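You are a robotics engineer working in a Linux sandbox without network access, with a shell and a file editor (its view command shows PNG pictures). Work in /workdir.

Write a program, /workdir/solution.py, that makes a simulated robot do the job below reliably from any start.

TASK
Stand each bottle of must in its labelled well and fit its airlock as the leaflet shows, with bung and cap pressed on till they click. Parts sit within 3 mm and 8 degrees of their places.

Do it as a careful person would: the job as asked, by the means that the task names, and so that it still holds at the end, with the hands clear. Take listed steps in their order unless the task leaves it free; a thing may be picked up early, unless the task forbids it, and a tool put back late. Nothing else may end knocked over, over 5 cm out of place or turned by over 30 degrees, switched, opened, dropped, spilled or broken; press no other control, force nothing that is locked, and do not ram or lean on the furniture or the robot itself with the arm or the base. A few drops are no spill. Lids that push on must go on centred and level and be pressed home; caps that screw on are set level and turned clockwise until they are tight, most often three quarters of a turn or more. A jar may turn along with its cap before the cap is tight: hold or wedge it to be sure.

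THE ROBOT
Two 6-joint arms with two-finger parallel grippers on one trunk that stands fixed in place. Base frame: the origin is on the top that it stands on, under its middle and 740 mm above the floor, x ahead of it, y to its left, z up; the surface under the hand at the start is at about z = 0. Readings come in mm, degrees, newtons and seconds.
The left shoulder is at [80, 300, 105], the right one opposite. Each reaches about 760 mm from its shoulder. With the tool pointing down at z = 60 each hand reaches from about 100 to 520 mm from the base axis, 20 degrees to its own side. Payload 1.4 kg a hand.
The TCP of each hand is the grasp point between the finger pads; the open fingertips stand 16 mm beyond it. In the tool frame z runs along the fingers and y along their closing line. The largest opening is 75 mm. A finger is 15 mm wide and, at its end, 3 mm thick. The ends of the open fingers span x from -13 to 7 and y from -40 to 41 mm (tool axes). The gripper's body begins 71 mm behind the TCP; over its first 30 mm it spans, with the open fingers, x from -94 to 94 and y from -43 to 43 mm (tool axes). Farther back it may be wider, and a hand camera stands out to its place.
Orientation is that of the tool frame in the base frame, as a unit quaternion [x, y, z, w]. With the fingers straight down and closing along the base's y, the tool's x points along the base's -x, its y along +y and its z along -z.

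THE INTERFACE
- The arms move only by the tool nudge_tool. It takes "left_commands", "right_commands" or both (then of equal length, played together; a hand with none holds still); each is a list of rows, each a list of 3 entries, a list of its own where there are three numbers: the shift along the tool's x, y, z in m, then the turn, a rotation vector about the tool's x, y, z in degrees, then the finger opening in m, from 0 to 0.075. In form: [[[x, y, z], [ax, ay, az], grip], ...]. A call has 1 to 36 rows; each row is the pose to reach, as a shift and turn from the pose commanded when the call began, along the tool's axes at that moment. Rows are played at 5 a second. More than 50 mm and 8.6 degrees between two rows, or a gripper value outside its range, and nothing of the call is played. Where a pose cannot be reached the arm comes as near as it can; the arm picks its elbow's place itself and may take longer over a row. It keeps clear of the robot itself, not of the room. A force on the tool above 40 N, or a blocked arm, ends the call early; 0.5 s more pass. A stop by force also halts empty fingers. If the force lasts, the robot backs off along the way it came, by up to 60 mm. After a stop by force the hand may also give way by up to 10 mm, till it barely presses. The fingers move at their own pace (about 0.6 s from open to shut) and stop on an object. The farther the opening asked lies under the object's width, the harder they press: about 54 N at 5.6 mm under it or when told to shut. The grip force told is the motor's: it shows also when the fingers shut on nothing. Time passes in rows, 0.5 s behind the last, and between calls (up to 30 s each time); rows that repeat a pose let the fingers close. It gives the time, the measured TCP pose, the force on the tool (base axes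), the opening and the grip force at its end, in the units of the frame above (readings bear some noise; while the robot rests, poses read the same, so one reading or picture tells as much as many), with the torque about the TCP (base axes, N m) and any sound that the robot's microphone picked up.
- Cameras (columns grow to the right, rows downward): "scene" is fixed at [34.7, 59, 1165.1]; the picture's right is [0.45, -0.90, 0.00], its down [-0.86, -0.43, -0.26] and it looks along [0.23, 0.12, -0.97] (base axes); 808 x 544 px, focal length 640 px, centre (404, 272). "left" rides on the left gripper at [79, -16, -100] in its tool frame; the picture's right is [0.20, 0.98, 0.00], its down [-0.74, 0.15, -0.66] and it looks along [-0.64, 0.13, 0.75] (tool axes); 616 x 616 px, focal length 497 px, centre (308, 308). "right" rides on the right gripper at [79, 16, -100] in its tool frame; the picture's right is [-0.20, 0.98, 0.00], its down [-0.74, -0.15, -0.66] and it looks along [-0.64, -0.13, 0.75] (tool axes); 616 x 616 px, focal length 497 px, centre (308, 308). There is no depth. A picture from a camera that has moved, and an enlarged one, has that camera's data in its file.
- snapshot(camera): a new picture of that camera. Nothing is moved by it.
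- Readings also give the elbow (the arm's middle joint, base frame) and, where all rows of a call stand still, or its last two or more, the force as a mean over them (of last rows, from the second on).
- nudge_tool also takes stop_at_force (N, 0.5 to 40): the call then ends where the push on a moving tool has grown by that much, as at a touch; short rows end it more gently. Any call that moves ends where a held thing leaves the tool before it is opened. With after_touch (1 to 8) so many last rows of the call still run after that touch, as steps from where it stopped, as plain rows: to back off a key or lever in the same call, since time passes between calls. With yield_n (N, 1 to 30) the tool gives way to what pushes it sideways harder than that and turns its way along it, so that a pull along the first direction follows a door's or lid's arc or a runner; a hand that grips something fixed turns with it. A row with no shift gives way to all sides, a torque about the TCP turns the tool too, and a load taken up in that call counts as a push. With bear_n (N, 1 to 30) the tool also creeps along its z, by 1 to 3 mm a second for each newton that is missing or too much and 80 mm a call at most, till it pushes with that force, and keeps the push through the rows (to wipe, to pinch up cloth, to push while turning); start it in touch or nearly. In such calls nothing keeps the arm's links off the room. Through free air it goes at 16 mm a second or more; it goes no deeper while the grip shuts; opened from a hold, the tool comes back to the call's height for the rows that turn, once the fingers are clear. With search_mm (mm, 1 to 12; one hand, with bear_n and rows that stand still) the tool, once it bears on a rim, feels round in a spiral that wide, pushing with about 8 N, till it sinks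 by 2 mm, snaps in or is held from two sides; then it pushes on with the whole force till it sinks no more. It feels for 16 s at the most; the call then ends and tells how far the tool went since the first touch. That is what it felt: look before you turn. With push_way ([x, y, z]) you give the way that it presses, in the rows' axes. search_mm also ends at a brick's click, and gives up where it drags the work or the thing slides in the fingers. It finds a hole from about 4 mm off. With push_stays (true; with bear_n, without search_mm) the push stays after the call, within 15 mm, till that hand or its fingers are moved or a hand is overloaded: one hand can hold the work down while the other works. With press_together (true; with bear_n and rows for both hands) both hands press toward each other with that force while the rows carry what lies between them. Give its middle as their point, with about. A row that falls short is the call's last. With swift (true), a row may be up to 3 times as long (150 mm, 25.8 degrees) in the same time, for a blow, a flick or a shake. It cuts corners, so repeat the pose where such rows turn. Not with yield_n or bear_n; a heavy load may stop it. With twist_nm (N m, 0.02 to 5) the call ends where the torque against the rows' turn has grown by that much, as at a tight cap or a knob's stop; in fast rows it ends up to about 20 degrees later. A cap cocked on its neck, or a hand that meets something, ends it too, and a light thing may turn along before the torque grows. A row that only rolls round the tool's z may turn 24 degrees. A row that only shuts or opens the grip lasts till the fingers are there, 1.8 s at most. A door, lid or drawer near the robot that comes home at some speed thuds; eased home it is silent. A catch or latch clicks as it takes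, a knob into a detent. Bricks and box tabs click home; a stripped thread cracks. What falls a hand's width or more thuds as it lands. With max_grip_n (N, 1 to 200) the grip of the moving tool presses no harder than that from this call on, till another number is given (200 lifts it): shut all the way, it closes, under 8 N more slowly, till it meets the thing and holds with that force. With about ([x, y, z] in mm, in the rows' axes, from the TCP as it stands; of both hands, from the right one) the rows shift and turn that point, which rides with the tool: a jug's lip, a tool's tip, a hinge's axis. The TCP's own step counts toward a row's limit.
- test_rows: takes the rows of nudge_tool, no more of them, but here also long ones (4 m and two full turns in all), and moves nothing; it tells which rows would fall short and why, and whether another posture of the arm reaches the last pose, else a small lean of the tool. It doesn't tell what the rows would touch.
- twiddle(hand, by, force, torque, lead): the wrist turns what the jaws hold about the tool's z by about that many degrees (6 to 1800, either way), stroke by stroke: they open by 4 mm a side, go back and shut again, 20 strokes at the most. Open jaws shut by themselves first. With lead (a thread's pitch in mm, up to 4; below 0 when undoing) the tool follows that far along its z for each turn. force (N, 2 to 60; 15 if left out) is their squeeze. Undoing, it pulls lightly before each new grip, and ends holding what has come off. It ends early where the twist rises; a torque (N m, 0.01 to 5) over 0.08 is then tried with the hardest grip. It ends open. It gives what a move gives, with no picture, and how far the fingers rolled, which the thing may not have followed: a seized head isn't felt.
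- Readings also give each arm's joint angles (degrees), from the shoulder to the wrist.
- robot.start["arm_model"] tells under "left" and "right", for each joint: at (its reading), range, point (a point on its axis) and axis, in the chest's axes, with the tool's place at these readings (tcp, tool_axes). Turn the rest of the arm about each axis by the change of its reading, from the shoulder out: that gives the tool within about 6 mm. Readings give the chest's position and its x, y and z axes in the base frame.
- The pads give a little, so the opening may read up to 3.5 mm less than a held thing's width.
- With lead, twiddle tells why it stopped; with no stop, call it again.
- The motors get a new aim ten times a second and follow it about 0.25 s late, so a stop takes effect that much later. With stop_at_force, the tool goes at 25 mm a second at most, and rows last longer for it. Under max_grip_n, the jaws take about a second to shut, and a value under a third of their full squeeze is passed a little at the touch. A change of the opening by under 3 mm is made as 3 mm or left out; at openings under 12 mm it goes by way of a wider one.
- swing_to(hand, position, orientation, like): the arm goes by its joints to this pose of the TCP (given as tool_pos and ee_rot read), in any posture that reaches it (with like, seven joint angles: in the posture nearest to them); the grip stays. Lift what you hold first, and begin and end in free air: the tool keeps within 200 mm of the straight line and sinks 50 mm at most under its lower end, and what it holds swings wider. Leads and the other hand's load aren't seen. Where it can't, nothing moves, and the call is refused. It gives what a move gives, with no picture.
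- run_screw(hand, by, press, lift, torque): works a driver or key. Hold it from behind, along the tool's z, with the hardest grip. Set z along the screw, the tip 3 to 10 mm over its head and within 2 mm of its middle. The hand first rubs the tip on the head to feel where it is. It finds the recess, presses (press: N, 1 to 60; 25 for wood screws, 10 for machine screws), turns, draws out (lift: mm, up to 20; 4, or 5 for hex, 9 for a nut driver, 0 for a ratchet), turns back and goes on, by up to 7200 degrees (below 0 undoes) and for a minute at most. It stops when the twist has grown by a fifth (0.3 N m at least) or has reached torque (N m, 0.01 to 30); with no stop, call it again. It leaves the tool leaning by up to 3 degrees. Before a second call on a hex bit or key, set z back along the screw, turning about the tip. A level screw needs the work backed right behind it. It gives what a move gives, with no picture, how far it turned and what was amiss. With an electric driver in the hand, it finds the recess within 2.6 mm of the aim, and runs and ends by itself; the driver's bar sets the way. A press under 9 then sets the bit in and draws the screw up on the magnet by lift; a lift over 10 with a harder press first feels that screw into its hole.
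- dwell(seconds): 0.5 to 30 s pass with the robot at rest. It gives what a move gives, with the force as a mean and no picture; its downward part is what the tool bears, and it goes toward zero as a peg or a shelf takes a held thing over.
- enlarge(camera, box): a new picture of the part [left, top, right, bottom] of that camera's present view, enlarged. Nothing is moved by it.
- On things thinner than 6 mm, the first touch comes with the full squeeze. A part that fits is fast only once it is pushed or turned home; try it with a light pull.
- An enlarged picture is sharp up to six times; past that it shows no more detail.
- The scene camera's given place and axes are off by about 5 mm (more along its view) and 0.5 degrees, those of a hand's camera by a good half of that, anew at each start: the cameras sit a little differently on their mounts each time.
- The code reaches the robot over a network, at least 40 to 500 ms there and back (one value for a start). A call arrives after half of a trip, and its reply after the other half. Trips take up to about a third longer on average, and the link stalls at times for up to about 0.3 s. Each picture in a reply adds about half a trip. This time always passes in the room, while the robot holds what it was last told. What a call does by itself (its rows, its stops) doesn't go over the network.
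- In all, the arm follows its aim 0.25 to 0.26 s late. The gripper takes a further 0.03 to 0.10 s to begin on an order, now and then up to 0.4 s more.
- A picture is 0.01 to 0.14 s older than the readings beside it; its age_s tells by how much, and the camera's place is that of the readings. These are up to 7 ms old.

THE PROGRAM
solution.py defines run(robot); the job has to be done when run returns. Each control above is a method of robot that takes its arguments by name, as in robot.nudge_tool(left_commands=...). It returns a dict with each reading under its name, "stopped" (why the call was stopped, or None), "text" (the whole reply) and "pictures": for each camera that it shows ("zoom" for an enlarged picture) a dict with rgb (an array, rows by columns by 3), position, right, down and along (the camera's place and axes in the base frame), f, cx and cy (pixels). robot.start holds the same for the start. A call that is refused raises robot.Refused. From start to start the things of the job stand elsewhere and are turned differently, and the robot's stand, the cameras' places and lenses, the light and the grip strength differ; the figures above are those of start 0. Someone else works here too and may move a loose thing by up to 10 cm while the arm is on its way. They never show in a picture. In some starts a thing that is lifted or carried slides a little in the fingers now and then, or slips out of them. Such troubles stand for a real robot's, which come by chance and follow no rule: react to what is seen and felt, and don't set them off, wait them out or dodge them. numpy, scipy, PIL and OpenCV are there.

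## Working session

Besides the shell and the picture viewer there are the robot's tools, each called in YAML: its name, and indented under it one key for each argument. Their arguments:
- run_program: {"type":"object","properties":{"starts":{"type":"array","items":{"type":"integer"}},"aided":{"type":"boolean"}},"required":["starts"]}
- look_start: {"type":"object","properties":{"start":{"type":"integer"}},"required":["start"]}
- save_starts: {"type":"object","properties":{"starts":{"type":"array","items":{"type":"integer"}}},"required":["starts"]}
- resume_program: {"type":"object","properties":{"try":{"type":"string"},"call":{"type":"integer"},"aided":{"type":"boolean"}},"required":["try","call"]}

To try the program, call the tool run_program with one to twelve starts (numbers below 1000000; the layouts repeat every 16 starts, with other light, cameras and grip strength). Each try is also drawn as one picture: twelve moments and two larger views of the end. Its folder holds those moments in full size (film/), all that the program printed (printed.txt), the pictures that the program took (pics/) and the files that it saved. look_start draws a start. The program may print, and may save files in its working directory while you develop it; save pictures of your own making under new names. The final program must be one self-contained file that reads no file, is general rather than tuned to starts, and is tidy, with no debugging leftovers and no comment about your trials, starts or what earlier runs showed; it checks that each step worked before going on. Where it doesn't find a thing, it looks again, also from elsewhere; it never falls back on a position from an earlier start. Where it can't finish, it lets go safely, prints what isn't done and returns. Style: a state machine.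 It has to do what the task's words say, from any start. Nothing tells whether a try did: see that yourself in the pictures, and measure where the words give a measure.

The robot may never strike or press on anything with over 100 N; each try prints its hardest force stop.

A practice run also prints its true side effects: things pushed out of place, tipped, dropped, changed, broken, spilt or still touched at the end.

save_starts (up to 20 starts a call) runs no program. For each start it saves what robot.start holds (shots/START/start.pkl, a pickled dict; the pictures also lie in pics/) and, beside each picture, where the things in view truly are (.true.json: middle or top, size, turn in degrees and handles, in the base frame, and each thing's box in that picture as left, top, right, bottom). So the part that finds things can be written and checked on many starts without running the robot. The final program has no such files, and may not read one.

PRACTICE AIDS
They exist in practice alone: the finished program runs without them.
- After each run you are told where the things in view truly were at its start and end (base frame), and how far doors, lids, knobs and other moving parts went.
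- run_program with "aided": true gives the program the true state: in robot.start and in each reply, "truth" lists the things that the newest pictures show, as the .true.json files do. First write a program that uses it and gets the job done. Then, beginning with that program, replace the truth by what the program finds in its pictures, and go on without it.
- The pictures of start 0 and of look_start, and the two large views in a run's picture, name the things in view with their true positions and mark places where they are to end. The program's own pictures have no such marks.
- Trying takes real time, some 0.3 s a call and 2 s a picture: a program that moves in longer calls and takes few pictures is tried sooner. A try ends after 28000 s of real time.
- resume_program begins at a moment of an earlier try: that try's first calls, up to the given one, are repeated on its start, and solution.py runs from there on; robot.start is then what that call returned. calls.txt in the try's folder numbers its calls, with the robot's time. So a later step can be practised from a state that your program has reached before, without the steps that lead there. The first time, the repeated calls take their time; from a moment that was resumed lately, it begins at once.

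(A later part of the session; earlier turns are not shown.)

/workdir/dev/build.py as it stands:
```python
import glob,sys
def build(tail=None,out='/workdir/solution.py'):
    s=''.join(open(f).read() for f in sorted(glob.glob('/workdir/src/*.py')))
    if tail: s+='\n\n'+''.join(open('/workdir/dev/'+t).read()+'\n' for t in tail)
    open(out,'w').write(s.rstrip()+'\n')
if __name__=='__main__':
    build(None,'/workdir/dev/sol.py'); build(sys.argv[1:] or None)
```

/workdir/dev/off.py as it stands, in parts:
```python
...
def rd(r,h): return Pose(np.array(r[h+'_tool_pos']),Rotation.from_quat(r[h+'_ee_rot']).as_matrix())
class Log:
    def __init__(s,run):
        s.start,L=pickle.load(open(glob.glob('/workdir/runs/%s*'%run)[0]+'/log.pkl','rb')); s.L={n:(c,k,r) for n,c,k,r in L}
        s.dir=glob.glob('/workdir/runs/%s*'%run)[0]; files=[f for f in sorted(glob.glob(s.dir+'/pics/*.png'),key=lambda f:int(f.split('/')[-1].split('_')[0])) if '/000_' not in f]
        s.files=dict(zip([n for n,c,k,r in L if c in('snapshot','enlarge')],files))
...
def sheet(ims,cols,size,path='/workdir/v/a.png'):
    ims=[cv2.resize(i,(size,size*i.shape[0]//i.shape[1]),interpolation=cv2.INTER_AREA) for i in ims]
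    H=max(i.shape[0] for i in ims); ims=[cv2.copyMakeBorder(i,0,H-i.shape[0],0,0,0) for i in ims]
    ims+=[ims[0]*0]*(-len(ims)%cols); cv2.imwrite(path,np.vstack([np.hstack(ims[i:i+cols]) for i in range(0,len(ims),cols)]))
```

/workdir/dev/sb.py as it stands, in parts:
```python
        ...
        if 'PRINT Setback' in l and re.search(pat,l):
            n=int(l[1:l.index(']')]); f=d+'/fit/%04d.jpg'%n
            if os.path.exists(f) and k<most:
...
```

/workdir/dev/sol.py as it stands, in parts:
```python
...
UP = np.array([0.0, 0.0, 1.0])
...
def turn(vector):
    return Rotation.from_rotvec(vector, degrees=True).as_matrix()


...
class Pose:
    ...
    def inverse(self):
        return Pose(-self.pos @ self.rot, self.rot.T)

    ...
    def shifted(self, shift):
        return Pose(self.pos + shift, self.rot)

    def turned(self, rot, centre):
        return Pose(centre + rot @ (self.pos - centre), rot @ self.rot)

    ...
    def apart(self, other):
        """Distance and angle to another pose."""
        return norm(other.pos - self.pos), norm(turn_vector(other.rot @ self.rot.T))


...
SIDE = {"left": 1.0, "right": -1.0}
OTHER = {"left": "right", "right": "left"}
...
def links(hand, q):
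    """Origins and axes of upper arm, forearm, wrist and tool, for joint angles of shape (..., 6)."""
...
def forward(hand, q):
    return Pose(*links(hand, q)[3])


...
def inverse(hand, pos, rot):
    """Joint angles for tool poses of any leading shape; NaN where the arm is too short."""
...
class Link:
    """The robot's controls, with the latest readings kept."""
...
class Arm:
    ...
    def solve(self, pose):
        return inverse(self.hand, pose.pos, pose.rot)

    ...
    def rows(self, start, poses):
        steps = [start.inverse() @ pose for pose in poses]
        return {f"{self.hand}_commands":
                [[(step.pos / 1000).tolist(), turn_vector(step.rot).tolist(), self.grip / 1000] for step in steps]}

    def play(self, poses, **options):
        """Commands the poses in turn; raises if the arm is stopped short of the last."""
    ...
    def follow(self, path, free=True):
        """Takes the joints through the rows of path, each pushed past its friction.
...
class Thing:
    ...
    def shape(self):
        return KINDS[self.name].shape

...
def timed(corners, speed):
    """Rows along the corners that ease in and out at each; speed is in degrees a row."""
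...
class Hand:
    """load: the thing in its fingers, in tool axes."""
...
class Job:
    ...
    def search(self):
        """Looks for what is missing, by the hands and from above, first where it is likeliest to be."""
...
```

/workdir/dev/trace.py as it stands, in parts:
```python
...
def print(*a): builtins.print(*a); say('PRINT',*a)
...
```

```bash
cd /workdir; export OMP_NUM_THREADS=1 OPENBLAS_NUM_THREADS=1; cat > dev/q.py <<'E'
from off import *
def aims(run,h):
    """commanded poses, rebuilt from the log"""
    L=Log(run); aim=rd(L.start,h); out={}
    for n,(c,k,r) in L.L.items():
        if c=='nudge_tool' and h+'_commands' in k:
            P=[aim@Pose(np.array(s)*1000,turn(t)) for s,t,g in k[h+'_commands']]; out[n]=P; aim=P[-1]
            if r['stopped'] or 'out of reach' in r['text']: aim=rd(r,h)
    return L,out
if __name__=='__main__':
  for run,h,ns in (('034_start50','left',(439,441,442,443)),('034_start52','right',(539,541))):
    L,A=aims(run,h)
    for n in ns:
        if n not in A: continue
        r=L.L[n][2]; print(n,'read',r[h+'_tool_pos'],r[h+'_joint angles'],r[h+'_contact_force'], r[OTHER[h]+'_joint angles'])
        for p in A[n][-8:]: print('    ',p.pos.round(1),inverse(h,p.pos,p.rot).round(1))
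    print(r['text'][:1500])
E
python3 dev/q.py
```

```text
439 read [121.1, -155.0, 73.4] [80.8, 15.3, 0.0, 106.9, 15.1, 85.5, -0.9] [0.4, 0.6, 0.8] [23.4, -23.0, 0.0, 131.4, -67.1, 83.9, 3.6]
     [ 119.5 -148.4   90.3] [ 80.9  12.5 106.7  17.7  85.7  -0.7]
     [ 119.4 -157.1   82.3] [ 81.1  14.5 106.3  15.5  85.7  -0.5]
     [ 119.4 -163.5   76.5] [ 81.2  16.  106.1  14.   85.7  -0.4]
     [ 119.3 -165.8   74.3] [ 81.2  16.5 105.9  13.4  85.7  -0.3]
     [ 119.3 -165.8   74.3] [ 81.2  16.5 105.9  13.4  85.7  -0.3]
     [ 119.3 -165.8   74.3] [ 81.2  16.5 105.9  13.4  85.7  -0.3]
     [ 119.3 -165.8   74.3] [ 81.2  16.5 105.9  13.4  85.7  -0.3]
     [ 121.5 -157.6   72.4] [ 80.9  15.7 106.9  14.4  85.7  -0.8]
441 read [121.3, -156.9, 73.5] [80.8, 15.4, 0.0, 106.9, 14.7, 85.6, -0.9] [-0.3, 1.0, 1.1] [23.4, -23.0, 0.0, 131.4, -67.1, 83.9, 3.6]
     [ 122.5 -162.8   75.2] [ 80.9  15.8 106.9  13.   85.7  -0.8]
     [ 122.5 -162.8   75.2] [ 80.9  15.8 106.9  13.   85.7  -0.8]
     [ 122.5 -162.8   75.2] [ 80.9  15.8 106.9  13.   85.7  -0.8]
     [ 122.5 -162.8   75.2] [ 80.9  15.8 106.9  13.   85.7  -0.8]
     [ 121.9 -159.2   72.8] [ 80.9  15.8 106.9  14.   85.7  -0.8]
443 read [120.5, -168.5, 61.0] [81.1, 18.7, 0.0, 105.7, 12.6, 85.5, -0.7] [0.9, 4.5, 0.3] [23.4, -23.0, 0.0, 131.4, -67.1, 83.9, 3.6]
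     [ 122.9 -170.6   71.7] [ 80.9  17.6 105.4  12.5  85.8  -0.3]
     [ 118.2 -178.3   63.7] [ 81.4  19.6 104.5  11.4  85.   -0.2]
     [ 118.7 -185.4   55.7] [ 81.4  21.7 103.5  10.3  85.   -0. ]
     [ 119.  -188.3   52.4] [ 81.4  22.6 103.1   9.9  85.    0. ]
     [ 119.  -188.3   52.4] [ 81.4  22.6 103.1   9.9  85.    0. ]
     [ 119.  -188.3   52.4] [ 81.4  22.6 103.1   9.9  85.    0. ]
     [ 119.  -188.3   52.4] [ 81.4  22.6 103.1   9.9  85.    0. ]
     [ 123.5 -179.8   50.6] [ 81.   21.7 104.1  10.9  85.7  -0.5]
time_s: 868.5
left_tool_pos: [120.5, -168.5, 61.0]
left_ee_rot: [0.619, 0.693, -0.265, 0.256]
left_contact_force: [0.9, 4.5, 0.3]
left_moment: [0.04, 0.0, -0.01]
left_opening: 53.0
left_grasp_force: 0.1
left_joint angles: [81.1, 18.7, 0.0, 105.7, 12.6, 85.5, -0.7]
left_elbow: [75.9, 197.1, 355.2]
left hand out of reach, approached as far as the arm can: row 3 (row 3: the arm would meet the robot's body; short by 8.0 mm and 0.0 degrees)
right_tool_pos: [381.2, -138.3, 477.8]
right_ee_rot: [-0.11, 0.339, 0.237, 0.904]
right_contact_force: [0.4, -0.3, 0.0]
right_moment: [0.01, -0.03, -0.01]
right_opening: 75.1
right_grasp_force: 0.1
right_joint angles: [23.4, -23.0, 0.0, 131.4, -67.1, 83.9, 3.6]
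right_elbow: [-15.9, -333.1, 348.1]
left joints allow a turn about the tool's z of: [120.0, -120.0]
chest position: [0.0, 0.0, 105.0]
chest axes: [[1.0, 0.0, 0.0], [0.0, 1.0, 0.0], [0.0, 0.0, 1.0]]
539 read [151.7, -472.3, 107.2] [-55.6, -39.2, 0.0, 137.7, 49.4, 98.1, 2.3] [0.3, 1.5, -0.4] [26.3, -29.2, 0.0, 133.9, -69.5, 86.1, 4.7]
     [ 166.7 -467.8  113.6] [-51.1 -39.1 136.5  49.5  98.3   2.2]
     [ 161.1 -469.9  110.8] [-52.9 -39.4 137.2  49.2  98.1   2. ]
     [ 156.1 -471.5  108.2] [-54.5 -39.7 137.9  48.8  97.9   1.8]
     [ 151.4 -473.   105.9] [-55.9 -40.  138.5  48.5  97.8   1.6]
     [ 151.4 -473.   105.9] [-55.9 -40.  138.5  48.5  97.8   1.6]
     [ 151.4 -473.   105.9] [-55.9 -40.  138.5  48.5  97.8   1.6]
     [ 151.4 -473.   105.9] [-55.9 -40.  138.5  48.5  97.8   1.6]
     [ 151.8 -473.2  107.3] [-55.5 -38.8 137.5  49.4  98.3   2.2]
541 read [151.5, -474.3, 103.3] [-56.0, -38.1, 0.0, 137.9, 48.8, 98.0, 2.0] [1.0, 1.2, 1.7] [26.3, -29.2, 0.0, 133.9, -69.5, 86.1, 4.7]
     [ 153.5 -486.    78. ] [-57.2 -34.3 142.   41.6  97.9   0.5]
     [ 153.5 -492.8   67.7] [-57.6 -32.3 143.5  38.1  98.5   0.1]
     [ 154.9 -497.2   60.1] [-57.9 -30.7 144.6  35.4  98.4  -0.2]
     [ 155.4 -498.8   57.3] [-58.  -30.1 145.   34.4  98.4  -0.4]
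     [ 155.4 -498.8   57.3] [-58.  -30.1 145.   34.4  98.4  -0.4]
     [ 155.4 -498.8   57.3] [-58.  -30.1 145.   34.4  98.4  -0.4]
     [ 155.4 -498.8   57.3] [-58.  -30.1 145.   34.4  98.4  -0.4]
     [ 160.4 -499.    66. ] [-57.4 -31.2 143.9  35.3  97.8   0.2]
time_s: 956.6
left_tool_pos: [337.8, 146.0, 501.8]
left_ee_rot: [0.088, 0.291, -0.265, 0.915]
left_contact_force: [-0.4, 0.1, -0.1]
left_moment: [-0.01, 0.0, -0.02]
left_opening: 50.2
left_grasp_force: 0.0
left_joint angles: [26.3, -29.2, 0.0, 133.9, -69.5, 86.1, 4.7]
left_elbow: [-38.0, 348.0, 334.8]
right_tool_pos: [151.5, -474.3, 103.3]
right_ee_rot: [0.482, 0.831, -0.183, 0.21]
right_contact_force: [1.0, 1.2, 1.7]
right_moment: [0.04, 0.02, -0.05]
right_opening: 52.1
right_grasp_force: 0.1
right_joint angles: [-56.0, -38.1, 0.0, 137.9, 48.8, 98.0, 2.0]
right_elbow: [-19.7, -181.1, 313.1]
right hand out of reach, approached as far as the arm can: row 2 (row 2: the arm would meet the robot's body; short by 10.0 mm and 0.0 degrees)
right joints allow a turn about the tool's z of: [130.0, 0.0]
chest position: [0.1, -0.1, 105.2]
chest axes: [[1.0, 0.0, 0.0], [0.0, 1.0, 0.0], [0.0, 0.0, 1.0]]
```

```bash
cd /workdir; export OMP_NUM_THREADS=1 OPENBLAS_NUM_THREADS=1; cat > dev/x7.py <<'E'
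def run(robot):
    import re
    link=Link(robot); rng=np.random.default_rng(0); out=[]
    hands={h:Hand(link,h) for h in SIDE}
    for side,hand in hands.items():
        start, pitch = hand.arm.pose, links(side, hand.arm.joints)[2][1][:, 1]
        raised = start.turned(turn(-45 * pitch), start.pos).shifted(170 * UP)
        hand.arm.play([start.shifted(20 * UP)] + [raised] * 4)
    h='left'; arm=hands[h].arm; q0=arm.solve(arm.aim)
    for qr in ([-60,20,60,0,84,6.],[23.4,-23,131.4,-67,84,4]):
        hands['right'].arm.follow(timed([hands['right'].arm.joints,np.array(qr)],6))
        q=np.array([81,15.4,106.9,14.7,85.6,-.9]); via=np.array([60,10,100,10,86,0.]); P=forward(h,q)
        path=[forward(h,p) for p in np.vstack([np.linspace(q0,via,8)[1:],np.linspace(via,q,6)[1:]])]
        o=[]
        for d in ([0,0,0],[1,0,0],[-1,0,0],[0,1,0],[0,-1,0],[0,0,1],[0,0,-1],[0,-.7,-.7],[.5,-.6,-.6]):
            t=robot.test_rows(**arm.rows(arm.aim,path+[P.shifted(np.array(d)*5*k) for k in range(1,21)]))['text']
            m=re.search(r'\(row (\d+): ([^;]*)',t); o.append((d,(int(m.group(1))-12)*5,m.group(2)[-12:]) if m else (d,'-'))
        print(o)
E
python3 dev/build.py x7.py
```

```text
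(no output)
```

run_program:
  starts: [50,0]

```text
start 50: the program ran to its end; ended at 24 s after 24 calls; force stops 0; side effects: none; picture: runs/037_start50/film.png
truly, at the start (base frame, mm): bottle holder middle [282.0, 137.0, 19.0], turned -85.0 degrees; plum must bottle middle [409.0, 84.0, 71.0], turned -105.0 degrees; airlock cup middle [501.0, -98.0, 40.0], turned -100.0 degrees; airlock bell middle [388.0, 196.0, 17.0], turned -169.0 degrees; grape must bottle middle [505.0, 281.0, 71.0], turned 120.0 degrees; airlock cup middle [425.0, -279.0, 32.0], turned -21.0 degrees; airlock bell middle [199.0, -212.0, 17.0], turned -9.0 degrees; quince must bottle middle [280.0, 513.0, 71.0], turned -130.0 degrees; airlock cup middle [128.0, -182.0, 32.0], turned -85.0 degrees; airlock bell middle [370.0, -92.0, 17.0], turned 77.0 degrees; rubber bung middle [110.0, 136.0, 14.0], turned 142.0 degrees; airlock cap middle [226.0, -56.0, 12.0], turned -53.0 degrees; rubber bung middle [303.0, 363.0, 14.0], turned 87.0 degrees; airlock cap middle [394.0, -383.0, 12.0], turned 117.0 degrees; rubber bung middle [408.0, 284.0, 14.0], turned -107.0 degrees; airlock cap middle [216.0, -345.0, 12.0], turned -65.0 degrees
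truly, at the end (base frame, mm): bottle holder middle [282.0, 137.0, 19.0], turned -85.0 degrees; plum must bottle middle [409.0, 84.0, 71.0], turned -105.0 degrees; airlock cup middle [501.0, -98.0, 40.0], turned -100.0 degrees; airlock bell middle [388.0, 196.0, 17.0], turned -169.0 degrees; grape must bottle middle [505.0, 281.0, 71.0], turned 120.0 degrees; airlock bell middle [199.0, -212.0, 17.0], turned -9.0 degrees; airlock cup middle [128.0, -182.0, 32.0], turned -85.0 degrees; airlock bell middle [370.0, -92.0, 17.0], turned 77.0 degrees; rubber bung middle [110.0, 136.0, 14.0], turned 142.0 degrees; airlock cap middle [226.0, -56.0, 12.0], turned -53.0 degrees; rubber bung middle [303.0, 363.0, 14.0], turned 87.0 degrees; airlock cap middle [394.0, -383.0, 12.0], turned 117.0 degrees; rubber bung middle [408.0, 284.0, 14.0], turned -107.0 degrees; leaflet middle [685.0, 90.0, 133.0], turned -91.0 degrees
[([0, 0, 0], '-'), ([1, 0, 0], '-'), ([-1, 0, 0], 50, "robot's body"), ([0, 1, 0], '-'), ([0, -1, 0], 85, "robot's body"), ([0, 0, 1], '-'), ([0, 0, -1], '-'), ([0, -0.7, -0.7], 25, "robot's body"), ([0.5, -0.6, -0.6], '-')]
[([0, 0, 0], '-'), ([1, 0, 0], '-'), ([-1, 0, 0], 50, "robot's body"), ([0, 1, 0], '-'), ([0, -1, 0], 70, 'he other arm'), ([0, 0, 1], '-'), ([0, 0, -1], '-'), ([0, -0.7, -0.7], 25, "robot's body"), ([0.5, -0.6, -0.6], '-')]

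start 0: the program ran to its end; ended at 25 s after 24 calls; force stops 0; side effects: none; picture: runs/037_start0/film.png
truly, at the start (base frame, mm): bottle holder middle [294.0, 241.0, 19.0], turned 76.0 degrees; plum must bottle middle [368.0, -8.0, 71.0], turned -62.0 degrees; airlock cup middle [169.0, -84.0, 32.0], turned 111.0 degrees; airlock bell middle [215.0, 55.0, 17.0], turned 24.0 degrees; grape must bottle middle [486.0, 436.0, 71.0], turned 124.0 degrees; airlock cup middle [323.0, -251.0, 32.0], turned 118.0 degrees; airlock bell middle [392.0, -212.0, 17.0], turned 153.0 degrees; quince must bottle middle [308.0, 494.0, 71.0], turned -150.0 degrees; airlock cup middle [540.0, -229.0, 17.0], turned -141.0 degrees; airlock bell middle [524.0, -177.0, 17.0], turned 77.0 degrees; rubber bung middle [470.0, 218.0, 14.0], turned 75.0 degrees; airlock cap middle [261.0, -76.0, 12.0], turned -95.0 degrees; rubber bung middle [155.0, 445.0, 14.0], turned 136.0 degrees; airlock cap middle [599.0, -41.0, 12.0], turned -127.0 degrees; rubber bung middle [408.0, 464.0, 14.0], turned -148.0 degrees; airlock holder middle [451.0, -237.0, 15.0], turned -92.0 degrees
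truly, at the end (base frame, mm): bottle holder middle [294.0, 241.0, 19.0], turned 76.0 degrees; plum must bottle middle [368.0, -8.0, 71.0], turned -62.0 degrees; airlock cup middle [169.0, -84.0, 32.0], turned 111.0 degrees; airlock bell middle [215.0, 55.0, 17.0], turned 24.0 degrees; grape must bottle middle [486.0, 436.0, 71.0], turned 124.0 degrees; airlock cup middle [323.0, -251.0, 32.0], turned 118.0 degrees; airlock bell middle [392.0, -212.0, 17.0], turned 153.0 degrees; quince must bottle middle [308.0, 494.0, 71.0], turned -150.0 degrees; airlock cup middle [540.0, -229.0, 17.0], turned -141.0 degrees; airlock bell middle [524.0, -177.0, 17.0], turned 77.0 degrees; rubber bung middle [470.0, 218.0, 14.0], turned 75.0 degrees; airlock cap middle [261.0, -76.0, 12.0], turned -95.0 degrees; airlock cap middle [599.0, -41.0, 12.0], turned -127.0 degrees; airlock cap middle [263.0, -421.0, 12.0], turned 29.0 degrees; leaflet middle [669.0, 233.0, 133.0], turned -94.0 degrees
[([0, 0, 0], '-'), ([1, 0, 0], '-'), ([-1, 0, 0], 50, "robot's body"), ([0, 1, 0], '-'), ([0, -1, 0], 85, "robot's body"), ([0, 0, 1], '-'), ([0, 0, -1], '-'), ([0, -0.7, -0.7], 25, "robot's body"), ([0.5, -0.6, -0.6], '-')]
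[([0, 0, 0], '-'), ([1, 0, 0], '-'), ([-1, 0, 0], 50, "robot's body"), ([0, 1, 0], '-'), ([0, -1, 0], 70, 'he other arm'), ([0, 0, 1], '-'), ([0, 0, -1], '-'), ([0, -0.7, -0.7], 25, "robot's body"), ([0.5, -0.6, -0.6], '-')]
```

```bash
cd /workdir; export OMP_NUM_THREADS=1 OPENBLAS_NUM_THREADS=1; cp dev/q.py dev/aims.py; cat > dev/q.py <<'E'
from aims import *
import sys
def data(run,h):
    L,A=aims(run,h); out=[]; prev=None
    for n,P in A.items():
        r=L.L[n][2]; p=rd(r,h); q=inverse(h,p.pos,p.rot)
        if r['stopped'] or 'out of reach' in r['text']: break
        if len(P)>4 and P[-2].apart(P[-4])[0]<1e-6 and P[-1].apart(P[-2])[0]>.01:
            a,b=(inverse(h,x.pos,x.rot) for x in P[-2:]); way=np.sign(np.round(a-b,2))
            out.append((n,q,q-a,way,r[h+'_grasp_force']>40,r[h+'_grasp_force']))
    return out
def feats(h,q):
    # gravity torques of unit masses: at the elbow, the wrist pivot, the hand
    F=[]
    for k,loc in ((1,[0,0,0]),(2,[0,0,0]),(3,[-44,0,-110])):
        z=lambda q:(lambda o,R:(o+R@np.array(loc,float))[2])(*links(h,q)[k])
        F.append([(z(q+.01*e)-z(q))/np.radians(.01)/1000 for e in np.eye(6)])
    return np.array(F).T
if __name__=='__main__':
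  for run in sys.argv[1:]:
    for h in SIDE:
        D=[d for d in data(run,h) if d[5]<5]; F=np.array([feats(h,d[1]) for d in D]); M=np.array([d[2] for d in D]); W=np.array([d[3] for d in D]); s=''
        for j in range(6):
            k=W[:,j]!=0; cols=[np.ones(k.sum()),-W[k,j]]; 
            def fit_(X):
                X=np.array(X).T; r=least_squares(lambda c:X@c-M[k,j],np.zeros(X.shape[1]),loss='soft_l1',f_scale=.2); return r.x,1.48*np.median(abs(r.fun)),np.percentile(abs(r.fun),95)
            c0,s0,_=fit_(cols); g=F[k,j]@np.array([1.0,1.0,1.5]); c1,s1,p1=fit_(cols+[g]); c2,s2,p2=fit_(cols+[g,-W[k,j]*abs(g)])
            s+='\n   j%d n%d const %s sd %.2f | grav %s sd %.2f p95 %.2f | +loadfric %s sd %.2f p95 %.2f'%(j,k.sum(),c0,s0,c1,s1,p1,c2,s2,p2)
        print(run,h,s)
E
python3 dev/q.py 034_start50 034_start52 034_start59 034_start61
```

```text
034_start50 left 
   j0 n55 const [-0.06  0.43] sd 0.16 | grav [-0.06  0.43  0.  ] sd 0.16 p95 0.46 | +loadfric [-0.06  0.43  0.    0.  ] sd 0.16 p95 0.46
   j1 n54 const [-0.05  0.73] sd 0.28 | grav [0.19 0.64 0.51] sd 0.24 p95 0.49 | +loadfric [0.11 0.33 0.1  0.77] sd 0.21 p95 0.39
   j2 n53 const [0.13 0.91] sd 0.26 | grav [0.43 0.91 0.44] sd 0.26 p95 0.84 | +loadfric [0.22 0.31 0.12 0.88] sd 0.25 p95 0.85
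   j3 n67 const [0.13 0.95] sd 0.26 | grav [ 0.05  0.94 -0.79] sd 0.26 p95 0.82 | +loadfric [0.23 0.48 1.43 5.16] sd 0.18 p95 0.65
   j4 n66 const [-0.07  0.61] sd 0.19 | grav [-0.04  0.6  -2.85] sd 0.19 p95 0.76 | +loadfric [-0.05  0.58 -2.22  2.39] sd 0.17 p95 0.75
   j5 n63 const [-0.05  0.55] sd 0.28 | grav [-0.05  0.55  0.  ] sd 0.28 p95 0.70 | +loadfric [-0.05  0.55  0.    0.  ] sd 0.28 p95 0.70
034_start50 right 
   j0 n25 const [0.04 0.42] sd 0.22 | grav [0.04 0.42 0.  ] sd 0.22 p95 0.36 | +loadfric [0.04 0.42 0.   0.  ] sd 0.22 p95 0.36
   j1 n28 const [-0.11  0.49] sd 0.18 | grav [-0.05  0.47  0.14] sd 0.21 p95 0.61 | +loadfric [ 0.04  0.02 -0.02  0.99] sd 0.22 p95 0.42
   j2 n27 const [0.07 0.83] sd 0.26 | grav [2.56 0.72 3.58] sd 0.15 p95 0.67 | +loadfric [ 2.57  0.74  3.61 -0.03] sd 0.16 p95 0.67
   j3 n31 const [0.09 0.87] sd 0.20 | grav [-0.05  0.84 -1.57] sd 0.24 p95 0.69 | +loadfric [-0.14  0.63 -1.95  2.15] sd 0.17 p95 0.69
   j4 n28 const [0.1  0.65] sd 0.18 | grav [ 0.1   0.6  -5.77] sd 0.16 p95 0.30 | +loadfric [ 0.09  0.57 -2.71  3.72] sd 0.15 p95 0.30
   j5 n27 const [0.02 0.5 ] sd 0.32 | grav [0.02 0.5  0.  ] sd 0.32 p95 0.59 | +loadfric [0.02 0.5  0.   0.  ] sd 0.32 p95 0.59
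034_start52 left 
   j0 n48 const [-0.01  0.43] sd 0.16 | grav [-0.01  0.43  0.  ] sd 0.16 p95 0.49 | +loadfric [-0.01  0.43  0.    0.  ] sd 0.16 p95 0.49
   j1 n56 const [0.04 0.93] sd 0.39 | grav [0.16 0.9  0.23] sd 0.31 p95 0.69 | +loadfric [ 0.06  0.48 -0.1   0.79] sd 0.19 p95 0.51
   j2 n48 const [0.   0.81] sd 0.36 | grav [0.63 0.8  0.91] sd 0.36 p95 0.96 | +loadfric [0.7  0.67 1.01 0.19] sd 0.36 p95 0.96
   j3 n59 const [0.07 0.8 ] sd 0.20 | grav [-0.    0.79 -0.77] sd 0.19 p95 0.80 | +loadfric [-0.22  0.43 -2.78  3.48] sd 0.21 p95 0.82
   j4 n57 const [0.01 0.75] sd 0.23 | grav [  0.05   0.73 -10.03] sd 0.21 p95 0.80 | +loadfric [ 0.05  0.73 -9.67  0.39] sd 0.21 p95 0.80
   j5 n48 const [-0.13  0.45] sd 0.34 | grav [-0.13  0.45  0.  ] sd 0.34 p95 0.59 | +loadfric [-0.13  0.45  0.    0.  ] sd 0.34 p95 0.59
034_start52 right 
   j0 n23 const [0.02 0.46] sd 0.14 | grav [0.02 0.46 0.  ] sd 0.14 p95 0.33 | +loadfric [0.02 0.46 0.   0.  ] sd 0.14 p95 0.33
   j1 n29 const [-0.21  0.71] sd 0.26 | grav [-0.06  0.64  0.29] sd 0.23 p95 0.34 | +loadfric [-0.02  0.41  0.17  0.53] sd 0.09 p95 0.35
   j2 n29 const [0.24 0.95] sd 0.24 | grav [0.6  0.95 0.52] sd 0.24 p95 1.00 | +loadfric [ 0.98  1.54  1.1  -0.87] sd 0.26 p95 0.99
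   j3 n37 const [-0.13  0.78] sd 0.23 | grav [-0.3   0.78 -1.74] sd 0.22 p95 0.63 | +loadfric [-0.42  0.32 -2.75  4.48] sd 0.21 p95 0.64
   j4 n36 const [0.09 0.65] sd 0.19 | grav [  0.08   0.6  -10.19] sd 0.18 p95 0.49 | +loadfric [  0.08   0.64 -23.88 -15.59] sd 0.15 p95 0.48
   j5 n32 const [0.02 0.33] sd 0.32 | grav [0.02 0.33 0.  ] sd 0.32 p95 0.41 | +loadfric [0.02 0.33 0.   0.  ] sd 0.32 p95 0.41
034_start59 left 
   j0 n59 const [-0.05  0.34] sd 0.24 | grav [-0.05  0.34  0.  ] sd 0.24 p95 0.54 | +loadfric [-0.05  0.34  0.    0.  ] sd 0.24 p95 0.54
   j1 n58 const [-0.19  0.75] sd 0.28 | grav [0.   0.67 0.37] sd 0.24 p95 0.62 | +loadfric [-0.08  0.39 -0.04  0.67] sd 0.20 p95 0.51
   j2 n65 const [0.13 0.89] sd 0.64 | grav [1.14 0.9  1.42] sd 0.56 p95 0.94 | +loadfric [-0.18 -1.13 -0.42  2.82] sd 0.53 p95 1.02
   j3 n71 const [0.09 0.86] sd 0.25 | grav [-0.04  0.85 -1.15] sd 0.28 p95 0.84 | +loadfric [-0.03  0.65 -0.98  1.9 ] sd 0.23 p95 0.78
   j4 n71 const [-0.1   0.69] sd 0.25 | grav [-0.1   0.69 -0.78] sd 0.25 p95 0.65 | +loadfric [-0.1   0.72 -0.62 -2.79] sd 0.25 p95 0.62
   j5 n65 const [-0.06  0.41] sd 0.45 | grav [-0.06  0.41  0.  ] sd 0.45 p95 0.57 | +loadfric [-0.06  0.41  0.    0.  ] sd 0.45 p95 0.57
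034_start59 right 
   j0 n70 const [0.03 0.45] sd 0.32 | grav [0.03 0.45 0.  ] sd 0.32 p95 0.77 | +loadfric [0.03 0.45 0.   0.  ] sd 0.32 p95 0.77
   j1 n70 const [0.04 0.88] sd 0.31 | grav [0.18 0.8  0.32] sd 0.26 p95 1.01 | +loadfric [0.22 0.49 0.06 0.78] sd 0.19 p95 0.47
   j2 n76 const [0.02 0.83] sd 0.52 | grav [1.59 0.8  2.25] sd 0.51 p95 1.09 | +loadfric [ 3.4   3.98  4.96 -4.63] sd 0.42 p95 1.22
   j3 n82 const [0.05 0.84] sd 0.40 | grav [-0.34  0.82 -3.46] sd 0.37 p95 0.88 | +loadfric [-0.29  0.26 -2.75  4.99] sd 0.35 p95 0.87
   j4 n83 const [0.03 0.63] sd 0.30 | grav [ 0.04  0.61 -8.77] sd 0.28 p95 0.72 | +loadfric [ 0.03  0.58 -8.09  2.66] sd 0.29 p95 0.73
   j5 n73 const [-0.03  0.48] sd 0.43 | grav [-0.03  0.48 -0.86] sd 0.43 p95 0.66 | +loadfric [-0.03  0.48 -0.61 -0.61] sd 0.43 p95 0.66
034_start61 left 
   j0 n32 const [0.04 0.36] sd 0.23 | grav [0.04 0.36 0.  ] sd 0.23 p95 0.57 | +loadfric [0.04 0.36 0.   0.  ] sd 0.23 p95 0.57
   j1 n39 const [-0.2   0.75] sd 0.33 | grav [-0.11  0.71  0.17] sd 0.32 p95 0.53 | +loadfric [-0.11  0.34 -0.14  0.83] sd 0.17 p95 0.36
   j2 n28 const [0.32 0.92] sd 0.29 | grav [-0.35  0.94 -0.97] sd 0.27 p95 0.47 | +loadfric [-0.04  0.2  -0.55  1.07] sd 0.23 p95 0.51
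   j3 n43 const [-0.05  0.77] sd 0.22 | grav [-0.11  0.77 -0.74] sd 0.28 p95 0.62 | +loadfric [-0.13  0.47 -0.79  3.31] sd 0.18 p95 0.69
   j4 n40 const [0.02 0.57] sd 0.18 | grav [-0.02  0.59 -5.58] sd 0.18 p95 0.41 | +loadfric [-0.    0.53 -5.    4.71] sd 0.17 p95 0.38
   j5 n27 const [0.09 0.58] sd 0.20 | grav [0.09 0.58 0.  ] sd 0.20 p95 0.45 | +loadfric [0.09 0.58 0.   0.  ] sd 0.20 p95 0.45
034_start61 right 
   j0 n46 const [-0.01  0.56] sd 0.15 | grav [-0.01  0.56  0.  ] sd 0.15 p95 0.51 | +loadfric [-0.01  0.56  0.    0.  ] sd 0.15 p95 0.51
   j1 n50 const [-0.15  0.7 ] sd 0.32 | grav [0.01 0.53 0.49] sd 0.34 p95 0.52 | +loadfric [ 0.03  0.44 -0.2   0.83] sd 0.28 p95 0.41
   j2 n50 const [0.16 1.03] sd 0.27 | grav [-1.69  1.06 -2.64] sd 0.29 p95 0.60 | +loadfric [-1.65 -1.11 -2.66  3.12] sd 0.21 p95 0.68
   j3 n50 const [0.22 1.  ] sd 0.29 | grav [ 0.17  0.99 -0.37] sd 0.27 p95 0.63 | +loadfric [ 0.03  0.56 -0.85  3.26] sd 0.26 p95 0.63
   j4 n49 const [0.05 0.75] sd 0.32 | grav [  0.04   0.65 -10.04] sd 0.20 p95 0.50 | +loadfric [  0.05   0.73 -19.91 -12.15] sd 0.22 p95 0.51
   j5 n45 const [-0.12  0.6 ] sd 0.22 | grav [-0.12  0.6   0.  ] sd 0.22 p95 0.60 | +loadfric [-0.12  0.6   0.    0.  ] sd 0.22 p95 0.60
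```

```bash
cd /workdir; grep -n -E "PRINT|MOVE" runs/034_start61/dev.txt | cut -c1-130; n=$(grep -m1 "has not gone in" runs/034_start61/dev.txt | sed 's/\[\([0-9]*\)\].*/\1/'); awk -v a=$((n-48)) -v b=$((n+60)) '{n=substr($1,2)+0} n>=a && n<=b' runs/034_start61/dev.txt | cut -c1-170
```

```text
29:[71]   MOVE plum [277. 400.  71.] left tilt 35 cost 0.0+0.1 -> plum [288. 148.  10.]
81:[123]   MOVE quince [495. 148.  71.] left tilt 35 cost 0.0+0.1 -> quince [306. -43.  10.]
131:[173]   MOVE grape [218. 552.  71.] left tilt 35 cost 0.0+0.1 -> grape [297.  53.  10.]
173:[217]   MOVE bung [451. 249.  14.] left tilt 28 cost 0.0+0.1 -> plum [288. 148. 136.]
219:[261]   MOVE bung [184. 213.  14.] right tilt 35 cost 0.0+0.1 -> quince [306. -43. 136.]
260:[301]   MOVE bung [398.  95.  14.] left tilt 35 cost 2.5+0.1 -> grape [297.  53. 136.]
287:[330] PRINT Setback in insert: the bung has not gone in
328:[368] PRINT Setback in insert: the left arm cannot reach along that line
334:[376] PRINT Setback in carry: the grape below is not to be seen where it should be
340:[384] PRINT Setback in carry: the grape below is not to be seen where it should be
345:[391] PRINT Setback in lay_down: the left arm was stopped: stopped in row 14 (left hand): the held thing left the tool; the co
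349:[399]   MOVE bung [470. 265.  14.] left tilt 21 cost 0.0+1.0 -> grape [297.  53. 136.]
353:[404] PRINT Setback in fetch: the bung is not to be seen where it should be
391:[553]   MOVE bung [475. 256.  14.] left tilt 49 cost 0.0+2.2 -> grape [297.  53. 136.]
395:[558] PRINT Setback in fetch: the bung is not to be seen where it should be
399:[566]   MOVE bung [471. 265.  14.] left tilt 35 cost 0.0+5.1 -> grape [297.  53. 136.]
403:[571] PRINT Setback in fetch: the bung is not to be seen where it should be
407:[579]   MOVE None
425:[647] PRINT Not done: the plum must lacks: cup, bell, cap; the grape must lacks: bung, cup, bell, cap; the quince must lacks: 
[282]     fit ~BUNG s0.73 v0.80 at [304.5 -41.4 172.8] lean [ 0.5 -0.2] moved 0.1 0.1
[282]     fit BOTTLE s0.74 v0.37 at [304.6 -40.3 115.8] lean [0.3 0. ] moved 0.9 0.2
[282]   measure [-0.51 -0.98 23.44] opening 30.0
[283]     trim [ 0.  -0.6 -0.7]
[284]     fit ~BUNG s0.77 v0.80 at [304.5 -41.3 167.9] lean [0.5 0.2] moved 0.6 0.2
[284]     fit BOTTLE s0.71 v0.40 at [303.6 -40.1 116.3] lean [ 0.5 -0.1] moved 1.2 0.2
[284]   measure [ 0.5  -1.24 18.09] opening 30.0
[286]     trim [ 0.3  0.4 -0.1]
[287]     fit ~BUNG s0.81 v0.80 at [304.1 -39.9 168.8] lean [ 0.7 -0.2] moved 0.3 0.1
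[287]     fit BOTTLE s0.74 v0.38 at [303.3 -39.6 116.4] lean [ 0.5 -0.1] moved 0.5 0.1
[287]   measure [ 0.23 -0.13 18.89] opening 30.0
[289]    text: None ['heard: snap']
[289]   push 8.0 [-0.8, -0.4, 8.2] 30.0
[290]     fit ~BUNG s0.84 v0.79 at [302.5 -42.4 149.4] lean [0.3 0.3] moved 0.6 0.4
[290]     fit BOTTLE s0.74 v0.38 at [304.1 -41.  114.9] lean [0.9 0.3] moved 2.1 0.6
[290]   measure [-1.92 -1.62  0.92] opening 30.0
[290] STATE press t=612
[292]   push 1.0 [-0.9, 0.1, -0.2] 29.8
[292] STATE release t=616
[295] STATE verify t=622
[296]     fit ~BUNG s0.88 v1.00 at [303.7 -41.  150.5] lean [ 0.2 -0.4] moved 2.2 0.9
[296]     fit BOTTLE s0.73 v0.39 at [304.4 -40.2 116.4] lean [0.7 0.1] moved 1.6 0.3
[296]   INSPECT bung [-0.91 -0.68  0.6 ]  ang 0.6 True
[296] STATE choose t=622
[301]   map +  - bung(184,212) missing []
[301]   MOVE bung [398.  95.  14.] left tilt 35 cost 2.5+0.1 -> grape [297.  53. 136.]
[301] STATE fetch t=622
[304]     fit BUNG s0.89 v1.00 at [396.1  93.1  13.1] lean [-0.2  0.7] moved 2.4 0.7
[304]   FOUND bung [-1.6 -1.6 -0.9] lean [-0.2  0.7] blur 2.7
[308]     trim [ 1.3 -1.3 -0.5]
[309]     fit BUNG s0.90 v1.00 at [395.9  93.7  13.8] lean [-0.2  0.1] moved 0.9 0.6
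[311]     trim [-0.6  0.1  1. ]
[312]     fit BUNG s0.88 v1.00 at [395.6  93.8  14.3] lean [-0.2  0.2] moved 0.6 0.1
[314]   shut 26.8 20.6 lever [ 0.82  0.   12.17]
[316]     fit ~BUNG s0.82 v0.78 at [395.7  94.1  57.9] lean [-0.1 -0.2] moved 0.8 0.2
[316] STATE carry t=662
[318]     fit ~BUNG s0.79 v0.78 at [298.   53.  186.9] lean [-0.   0.3] moved 0.5 0.1
[318]     fit BOTTLE s0.80 v0.33 at [293.5  52.  117.2] lean [0.3 0.3] moved 3.6 0.4
[318]   measure [ 4.2   0.67 36.26] opening 26.8
[318] STATE insert t=669
[321]     trim [0.1 0.4 0.3]
[322]     fit ~BUNG s0.80 v0.80 at [293.4  53.1 175.3] lean [0.  0.4] moved 0.6 0.0
[322]     fit BOTTLE s0.71 v0.40 at [294.4  51.8 117.4] lean [0.2 0.4] moved 0.9 0.1
[322]   measure [-1.14  0.88 24.39] opening 30.2
[326]     trim [-0.5 -0.9 -2.1]
[327]     fit ~BUNG s0.83 v0.80 at [294.   51.2 167.8] lean [0.3 0.1] moved 0.1 0.0
[327]     fit BOTTLE s0.71 v0.44 at [294.2  51.3 117. ] lean [0.3 0.2] moved 0.6 0.2
[327]   measure [-0.45 -0.22 17.29] opening 30.2
[329]   push 8.0 [-0.7, 1.7, 8.8] 30.2
[330]     fit ~BUNG s0.83 v0.79 at [298.4  45.9 165.2] lean [-1.9  2.5] moved 0.2 0.1
[330]     fit BOTTLE s0.73 v0.39 at [297.6  47.1 117.1] lean [ 3.  -2.8] moved 5.3 4.0
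[330]   measure [-0.48 -0.17 14.72] opening 30.2
[330] PRINT Setback in insert: the bung has not gone in
[330] STATE lift_clear t=691
[331]    text: None ['heard: snap']
[336]   map +  - bung(397,94) missing ['bung']
[336] STATE carry t=695
[337]     fit ~BUNG s0.83 v0.78 at [291.4  54.3 180.5] lean [ 0.3 -0. ] moved 0.7 0.9
[337]     fit BOTTLE s0.53 v0.52 at [298.5  49.8 139.7] lean [-0.  -0.9] moved 23.5 0.9
[337]   measure [-7.17  4.91  7.17] opening 30.2
[337] STATE insert t=695
[341]     trim [-1.8  2.  -2.8]
[342]     fit ~BUNG s0.77 v0.79 at [297.5  50.1 194.1] lean [ 0.7 -0.8] moved 1.0 0.3
[342]     fit BOTTLE s0.72 v0.51 at [299.1  49.7 159. ] lean [ 0.4 -1.1] moved 19.2 0.5
[342]   measure [-1.97  1.06  1.6 ] opening 30.2
[346]     trim [-0.5  0.6 -0.8]
[347]     fit ~BUNG s0.78 v0.80 at [300.4  48.3 215.1] lean [-0.3 -0.9] moved 1.7 0.5
[347]     fit BOTTLE s0.70 v0.52 at [301.1  48.7 180.4] lean [ 0.1 -1.2] moved 21.5 0.4
[347]   measure [-0.64  0.28  1.25] opening 30.2
[351]     trim [-0.3  0.7 -0.3]
[352]     fit ~BUNG s0.77 v0.79 at [300.9  48.2 237.6] lean [-0.1 -1. ] moved 0.1 0.1
[352]     fit BOTTLE s0.67 v0.52 at [302.3  48.  201.8] lean [-0.1 -0.5] moved 21.5 0.7
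[352]   measure [-1.34  0.63  2.25] opening 30.2
[353]     trim [-0.   0.5 -0.3]
[354]     fit ~BUNG s0.84 v0.79 at [300.3  49.3 259.9] lean [ 0.6 -1. ] moved 2.5 0.6
[354]     fit BOTTLE s0.54 v0.52 at [305.   46.1 221.2] lean [0.6 1. ] moved 19.7 1.6
[354]   measure [-5.03  3.08  5.19] opening 30.2
[356]     trim [-0.4 -0.1  0.2]
[357]     fit ~BUNG s0.74 v0.79 at [307.   45.6 278.1] lean [0.1 1.2] moved 2.5 0.6
[357]     fit BOTTLE s0.46 v0.52 at [308.8  44.3 232. ] lean [-0.8  1.9] moved 11.6 1.7
[357]   measure [-1.36 -0.06 12.65] opening 30.2
[360]     trim [ 0.4  0.2 -1.4]
[361]     fit ~BUNG s0.77 v0.80 at [308.6  46.2 283. ] lean [-0.5  1.9] moved 0.0 0.0
[361]     fit BOTTLE s0.80 v0.51 at [308.1  45.7 249.6] lean [0.5 1.3] moved 17.7 1.5
[361]   measure [ 0.42 -0.39 -0.03] opening 30.2
[362]     trim [-0.2  0.3  0.7]
[363]     fit ~BUNG s0.77 v0.80 at [308.1  47.4 302.8] lean [-0.6  2.3] moved 0.1 0.0
[363]     fit BOTTLE s0.77 v0.51 at [307.7  46.7 269.3] lean [0.4 1.7] moved 19.8 0.4
[363]   measure [ 0.37 -0.39 -0.02] opening 30.2
[367]     trim [-0.2  0.4  1.4]
[368]     fit ~BUNG s0.78 v0.79 at [306.9  49.5 323.1] lean [-3.7  5.1] moved 0.1 0.1
[368]     fit BOTTLE s0.63 v0.51 at [314.9  41.3 281.6] lean [2.2 3. ] moved 15.2 2.2
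[368]   measure [-8.13  5.48  8.13] opening 30.2
[368] PRINT Setback in insert: the left arm cannot reach along that line
[368] STATE lift_clear t=756
[374]   map +  -  missing ['bung']
[374] STATE carry t=760
[376]     fit ~BUNG s0.80 v0.79 at [298.9  50.3 187.4] lean [-0.2  0.2] moved 0.0 0.2
[376]     fit BOTTLE s0.38 v0.47 at [296.2  51.3 138.6] lean [-3.   0.5] moved 22.2 3.0
[376] PRINT Setback in carry: the grape below is not to be seen where it should be
[376] STATE lift_clear t=768
[382]   map +  -  missing ['bung']
[382] STATE carry t=772
[384]     fit ~BUNG s0.80 v0.79 at [297.8  51.7 188. ] lean [-0.   0.1] moved 0.1 0.2
[384]     fit BOTTLE s0.34 v0.48 at [299.4  48.2 134.7] lean [-1.4  0.5] moved 18.9 1.5
[384] PRINT Setback in carry: the grape below is not to be seen where it should be
[384] STATE lift_clear t=778
[390]   map +  -  missing ['bung']
[390] STATE lay_down t=782
```

```bash
cd /workdir; f=runs/034_start59/dev.txt; grep -E "PRINT|MOVE|flavour" $f | cut -c1-120; n=$(grep -m1 "cup below" $f | sed 's/\[\([0-9]*\)\].*/\1/'); awk -v a=$((n-8)) -v b=$((n+30)) '{n=substr($1,2)+0} n>=a && n<=b' $f | cut -c1-150; echo; f=runs/034_start52/dev.txt; grep -B12 -A8 "no free way" $f | cut -c1-150
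```

```text
[88]   MOVE grape [576. 339.  71.] left tilt 42 cost 0.0+0.7 -> grape [316.  -7.  10.]
[90]   flavour [0.0, 0.4, 0.47]
[93] PRINT Setback in fetch: that bottle does not hold the grape must
[123]   MOVE grape [575. 339.  71.] left tilt 56 cost 0.0+4.0 -> grape [316.  -7.  10.]
[125]   flavour [0.15, 0.38, 0.32]
[186]   MOVE quince [446. -90.  71.] right tilt 35 cost 0.0+0.1 -> quince [ 307. -102.   10.]
[189]   flavour [0.19, 0.0, 0.74]
[238]   MOVE plum [488. 149.  71.] left tilt 35 cost 0.0+0.1 -> plum [326.  89.  10.]
[241]   flavour [0.74, 0.0, 0.0]
[297]   MOVE bung [118. 143.  14.] right tilt 35 cost 0.0+0.1 -> grape [316.  -7. 136.]
[348]   MOVE bung [480. 273.  14.] left tilt 35 cost 0.0+0.1 -> quince [ 307. -102.  136.]
[391]   MOVE bung [320. 217.  14.] left tilt 35 cost 0.0+0.1 -> plum [326.  89. 136.]
[442]   MOVE cup [143. -78.  32.] left tilt 35 cost 0.0+0.1 -> grape [316.  -7. 144.]
[490]   MOVE cup [ 518. -210.   32.] right tilt 35 cost 0.0+0.1 -> quince [ 307. -102.  144.]
[530]   MOVE cup [420.  61.  32.] right tilt 42 cost 2.6+0.9 -> plum [326.  89. 144.]
[579]   MOVE bell [ 185. -227.   17.] left tilt 42 cost 0.0+0.7 -> plum [326.  89. 178.]
[623]   MOVE bell [ 368. -458.   17.] right tilt 35 cost 0.0+0.1 -> grape [316.  -7. 178.]
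[663]   MOVE bell [ 388. -185.   17.] right tilt 35 cost 0.1+0.1 -> quince [ 307. -102.  178.]
[707]   MOVE cap [ 271. -476.   12.] right tilt 35 cost 0.0+0.1 -> grape [316.  -7. 192.]
[756]   MOVE cap [ 312. -267.   12.] right tilt 35 cost 0.1+0.1 -> quince [ 307. -102.  192.]
[798]   MOVE cap [ 283. -365.   12.] right tilt 42 cost 0.6+2.8 -> plum [326.  89. 192.]
[839] PRINT Setback in insert: the cup below is not to be seen where it should be
[869] PRINT Setback in insert: the cup below is not to be seen where it should be
[893] PRINT Setback in insert: the cup below is not to be seen where it should be
[919] PRINT Setback in insert: the cup below is not to be seen where it should be
[950]   MOVE cap [211. 124.  12.] left tilt 35 cost 1.3+0.1 -> plum [326.  89. 192.]
[994] PRINT All three airlocks are fitted.
[833]     trim [ 0.6  0.5 -3. ]
[834]     fit CAP s0.98 v0.73 at [320.3  96.5 218.2] lean [ 0.  -1.2] moved 0.0 0.0
[834]     fit ~CUP s0.77 v0.32 at [320.3  96.4 192. ] lean [-0.2 -1.6] moved 0.6 0.1
[834]   measure [0.05 0.77 8.17] opening 40.3
[835]     trim [ 0.1  0.6 -0.3]
[836]     fit CAP s0.98 v0.73 at [320.3  96.1 220.7] lean [-0.3 -1.5] moved 0.1 0.0
[836]     fit ~CUP s0.82 v0.38 at [320.5  96.6 192. ] lean [-0.2 -1.4] moved 0.3 0.2
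[836]   measure [-0.11  0.29 10.73] opening 40.3
[838]   push 8.0 [0.6, 0.9, 6.4] 40.3
[839]     fit ~CAP s0.98 v0.73 at [318.3  92.5 208.9] lean [ 0.2 -0.4] moved 0.0 0.3
[839]     fit ~CUP s0.54 v0.27 at [318.8  94.3 189.5] lean [-0.1 -1.5] moved 3.8 0.2
[839] PRINT Setback in insert: the cup below is not to be seen where it should be
[839] STATE lift_clear t=1352
[850]   map +  - cap(283,-364) missing ['cap']
[850] STATE carry t=1355
[852]     fit CAP s1.00 v0.73 at [325.8  87.5 244.8] lean [-0.   0.4] moved 0.0 0.3
[852]     fit ~CUP s0.85 v0.42 at [319.6  94.  191.4] lean [-1.2 -2.3] moved 9.7 2.6
[852]   measure [ 7.12 -4.93 35.53] opening 40.3
[852] STATE insert t=1361
[856]     trim [ 0.1  0.4 -0.6]
[857]     fit CAP s0.97 v0.73 at [318.6  92.6 236.7] lean [-1.6 -2.3] moved 0.0 0.0
[857]     fit ~CUP s0.97 v0.57 at [317.7  95.4 191.5] lean [-1.2 -2.3] moved 2.3 0.1
[857]   measure [ 1.95 -0.98 27.27] opening 40.3
[861]     trim [-0.6 -1.  -0.6]
[862]     fit CAP s0.97 v0.74 at [316.5  93.3 219.9] lean [-1.4 -1.9] moved 0.0 0.0
[862]     fit ~CUP s0.74 v0.35 at [318.6  94.9 191.9] lean [-1.2 -2.2] moved 1.1 0.1
[862]   measure [-1.51 -0.58 10.09] opening 40.3
[865]     trim [-0.1  0.3  0.2]
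[866]     fit CAP s0.97 v0.73 at [317.7  94.  221. ] lean [-1.7 -2.4] moved 0.0 0.0
[866]     fit ~CUP s0.77 v0.40 at [318.7  94.6 192. ] lean [-1.1 -2.2] moved 0.3 0.1
[866]   measure [-0.32  0.5  11.03] opening 40.3
[868]   push 8.0 [1.3, 1.3, 8.1] 40.3
[869]     fit ~CAP s0.98 v0.73 at [317.6  93.2 209.1] lean [-1.1 -1.5] moved 0.0 0.4
[869]     fit ~CUP s0.53 v0.27 at [318.5  95.3 189.7] lean [-0.3 -1.9] moved 2.4 0.9
[869] PRINT Setback in insert: the cup below is not to be seen where it should be
[869] STATE lift_clear t=1387

[90]   MOVE quince [438. 396.  71.] left tilt 35 cost 0.0+0.1 -> quince [ 271. -120.   10.]
[90] STATE fetch t=168
[92]     fit BOTTLE s0.77 v0.68 at [440.1 400.2 106.2] lean [ 0.2 -0.6] moved 4.7 0.6
[92]   flavour [0.25, 0.04, 0.68]
[92]   FOUND quince [ 2.2  4.1 -0.3] lean [ 0.2 -0.6] blur 3.9
[94]     trim [0.3 0.3 1.3]
[95]     fit BOTTLE s0.82 v0.70 at [440.3 398.4 106.3] lean [ 0.2 -0.5] moved 1.8 0.1
[97]     trim [ 0.4 -0.2  0.2]
[98]     fit BOTTLE s0.71 v0.72 at [439.8 397.6 106.7] lean [ 0.4 -0.6] moved 1.1 0.2
[100]   shut 32.3 60.2 lever [-2.38 -0.    2.13]
[102]     fit BOTTLE s0.73 v0.64 at [439.6 397.2 149.6] lean [ 0.3 -0.3] moved 0.3 0.3
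[102] STATE carry t=203
[104] PRINT Setback in carry: no free way for the right arm
[104] STATE lift_clear t=214
[115]   map +  - quince(437,396) missing ['quince']
[115] STATE carry t=218
[119]     fit BOTTLE s0.65 v0.78 at [ 268.1 -123.3  146.8] lean [ 0.5 -2.4] moved 8.4 1.4
[119]     fit HOLDER s0.93 v0.26 at [291.3 -26.7  36.8] lean [ 0.9 -0.7] moved 8.2 1.2
[119]     fit HOLDER s0.93 v0.26 at [291.3 -26.7  36.8] lean [ 1.  -0.8] moved 0.1 0.1
[119]   measure [ 0.75 -2.74 32.41] opening 32.3
[119] STATE insert t=237
```

```bash
cd /workdir; export OMP_NUM_THREADS=1 OPENBLAS_NUM_THREADS=1; cat > dev/sh.py <<'E'
# sh.py run n1 n2 ... : sheet of the fit pictures
from off import *
d=glob.glob('/workdir/runs/%s*'%sys.argv[1])[0]; ims=[]
for n in sys.argv[2:]:
    f=glob.glob(d+('/map/%04d.jpg'%int(n[1:]) if n[0]=='m' else '/fit/%04d.jpg'%int(n)))
    if f: im=cv2.imread(f[0]); cv2.putText(im,n,(5,25),0,.8,(255,255,0),2); ims.append(im)
c=min(len(ims),3 if len(ims)!=4 else 2); sheet(ims,c,min(1400//c,620) if c>1 else 1000)
E
python3 dev/sh.py 034_start59 90 125 189 241 839 869
```

```text
(no output)
```

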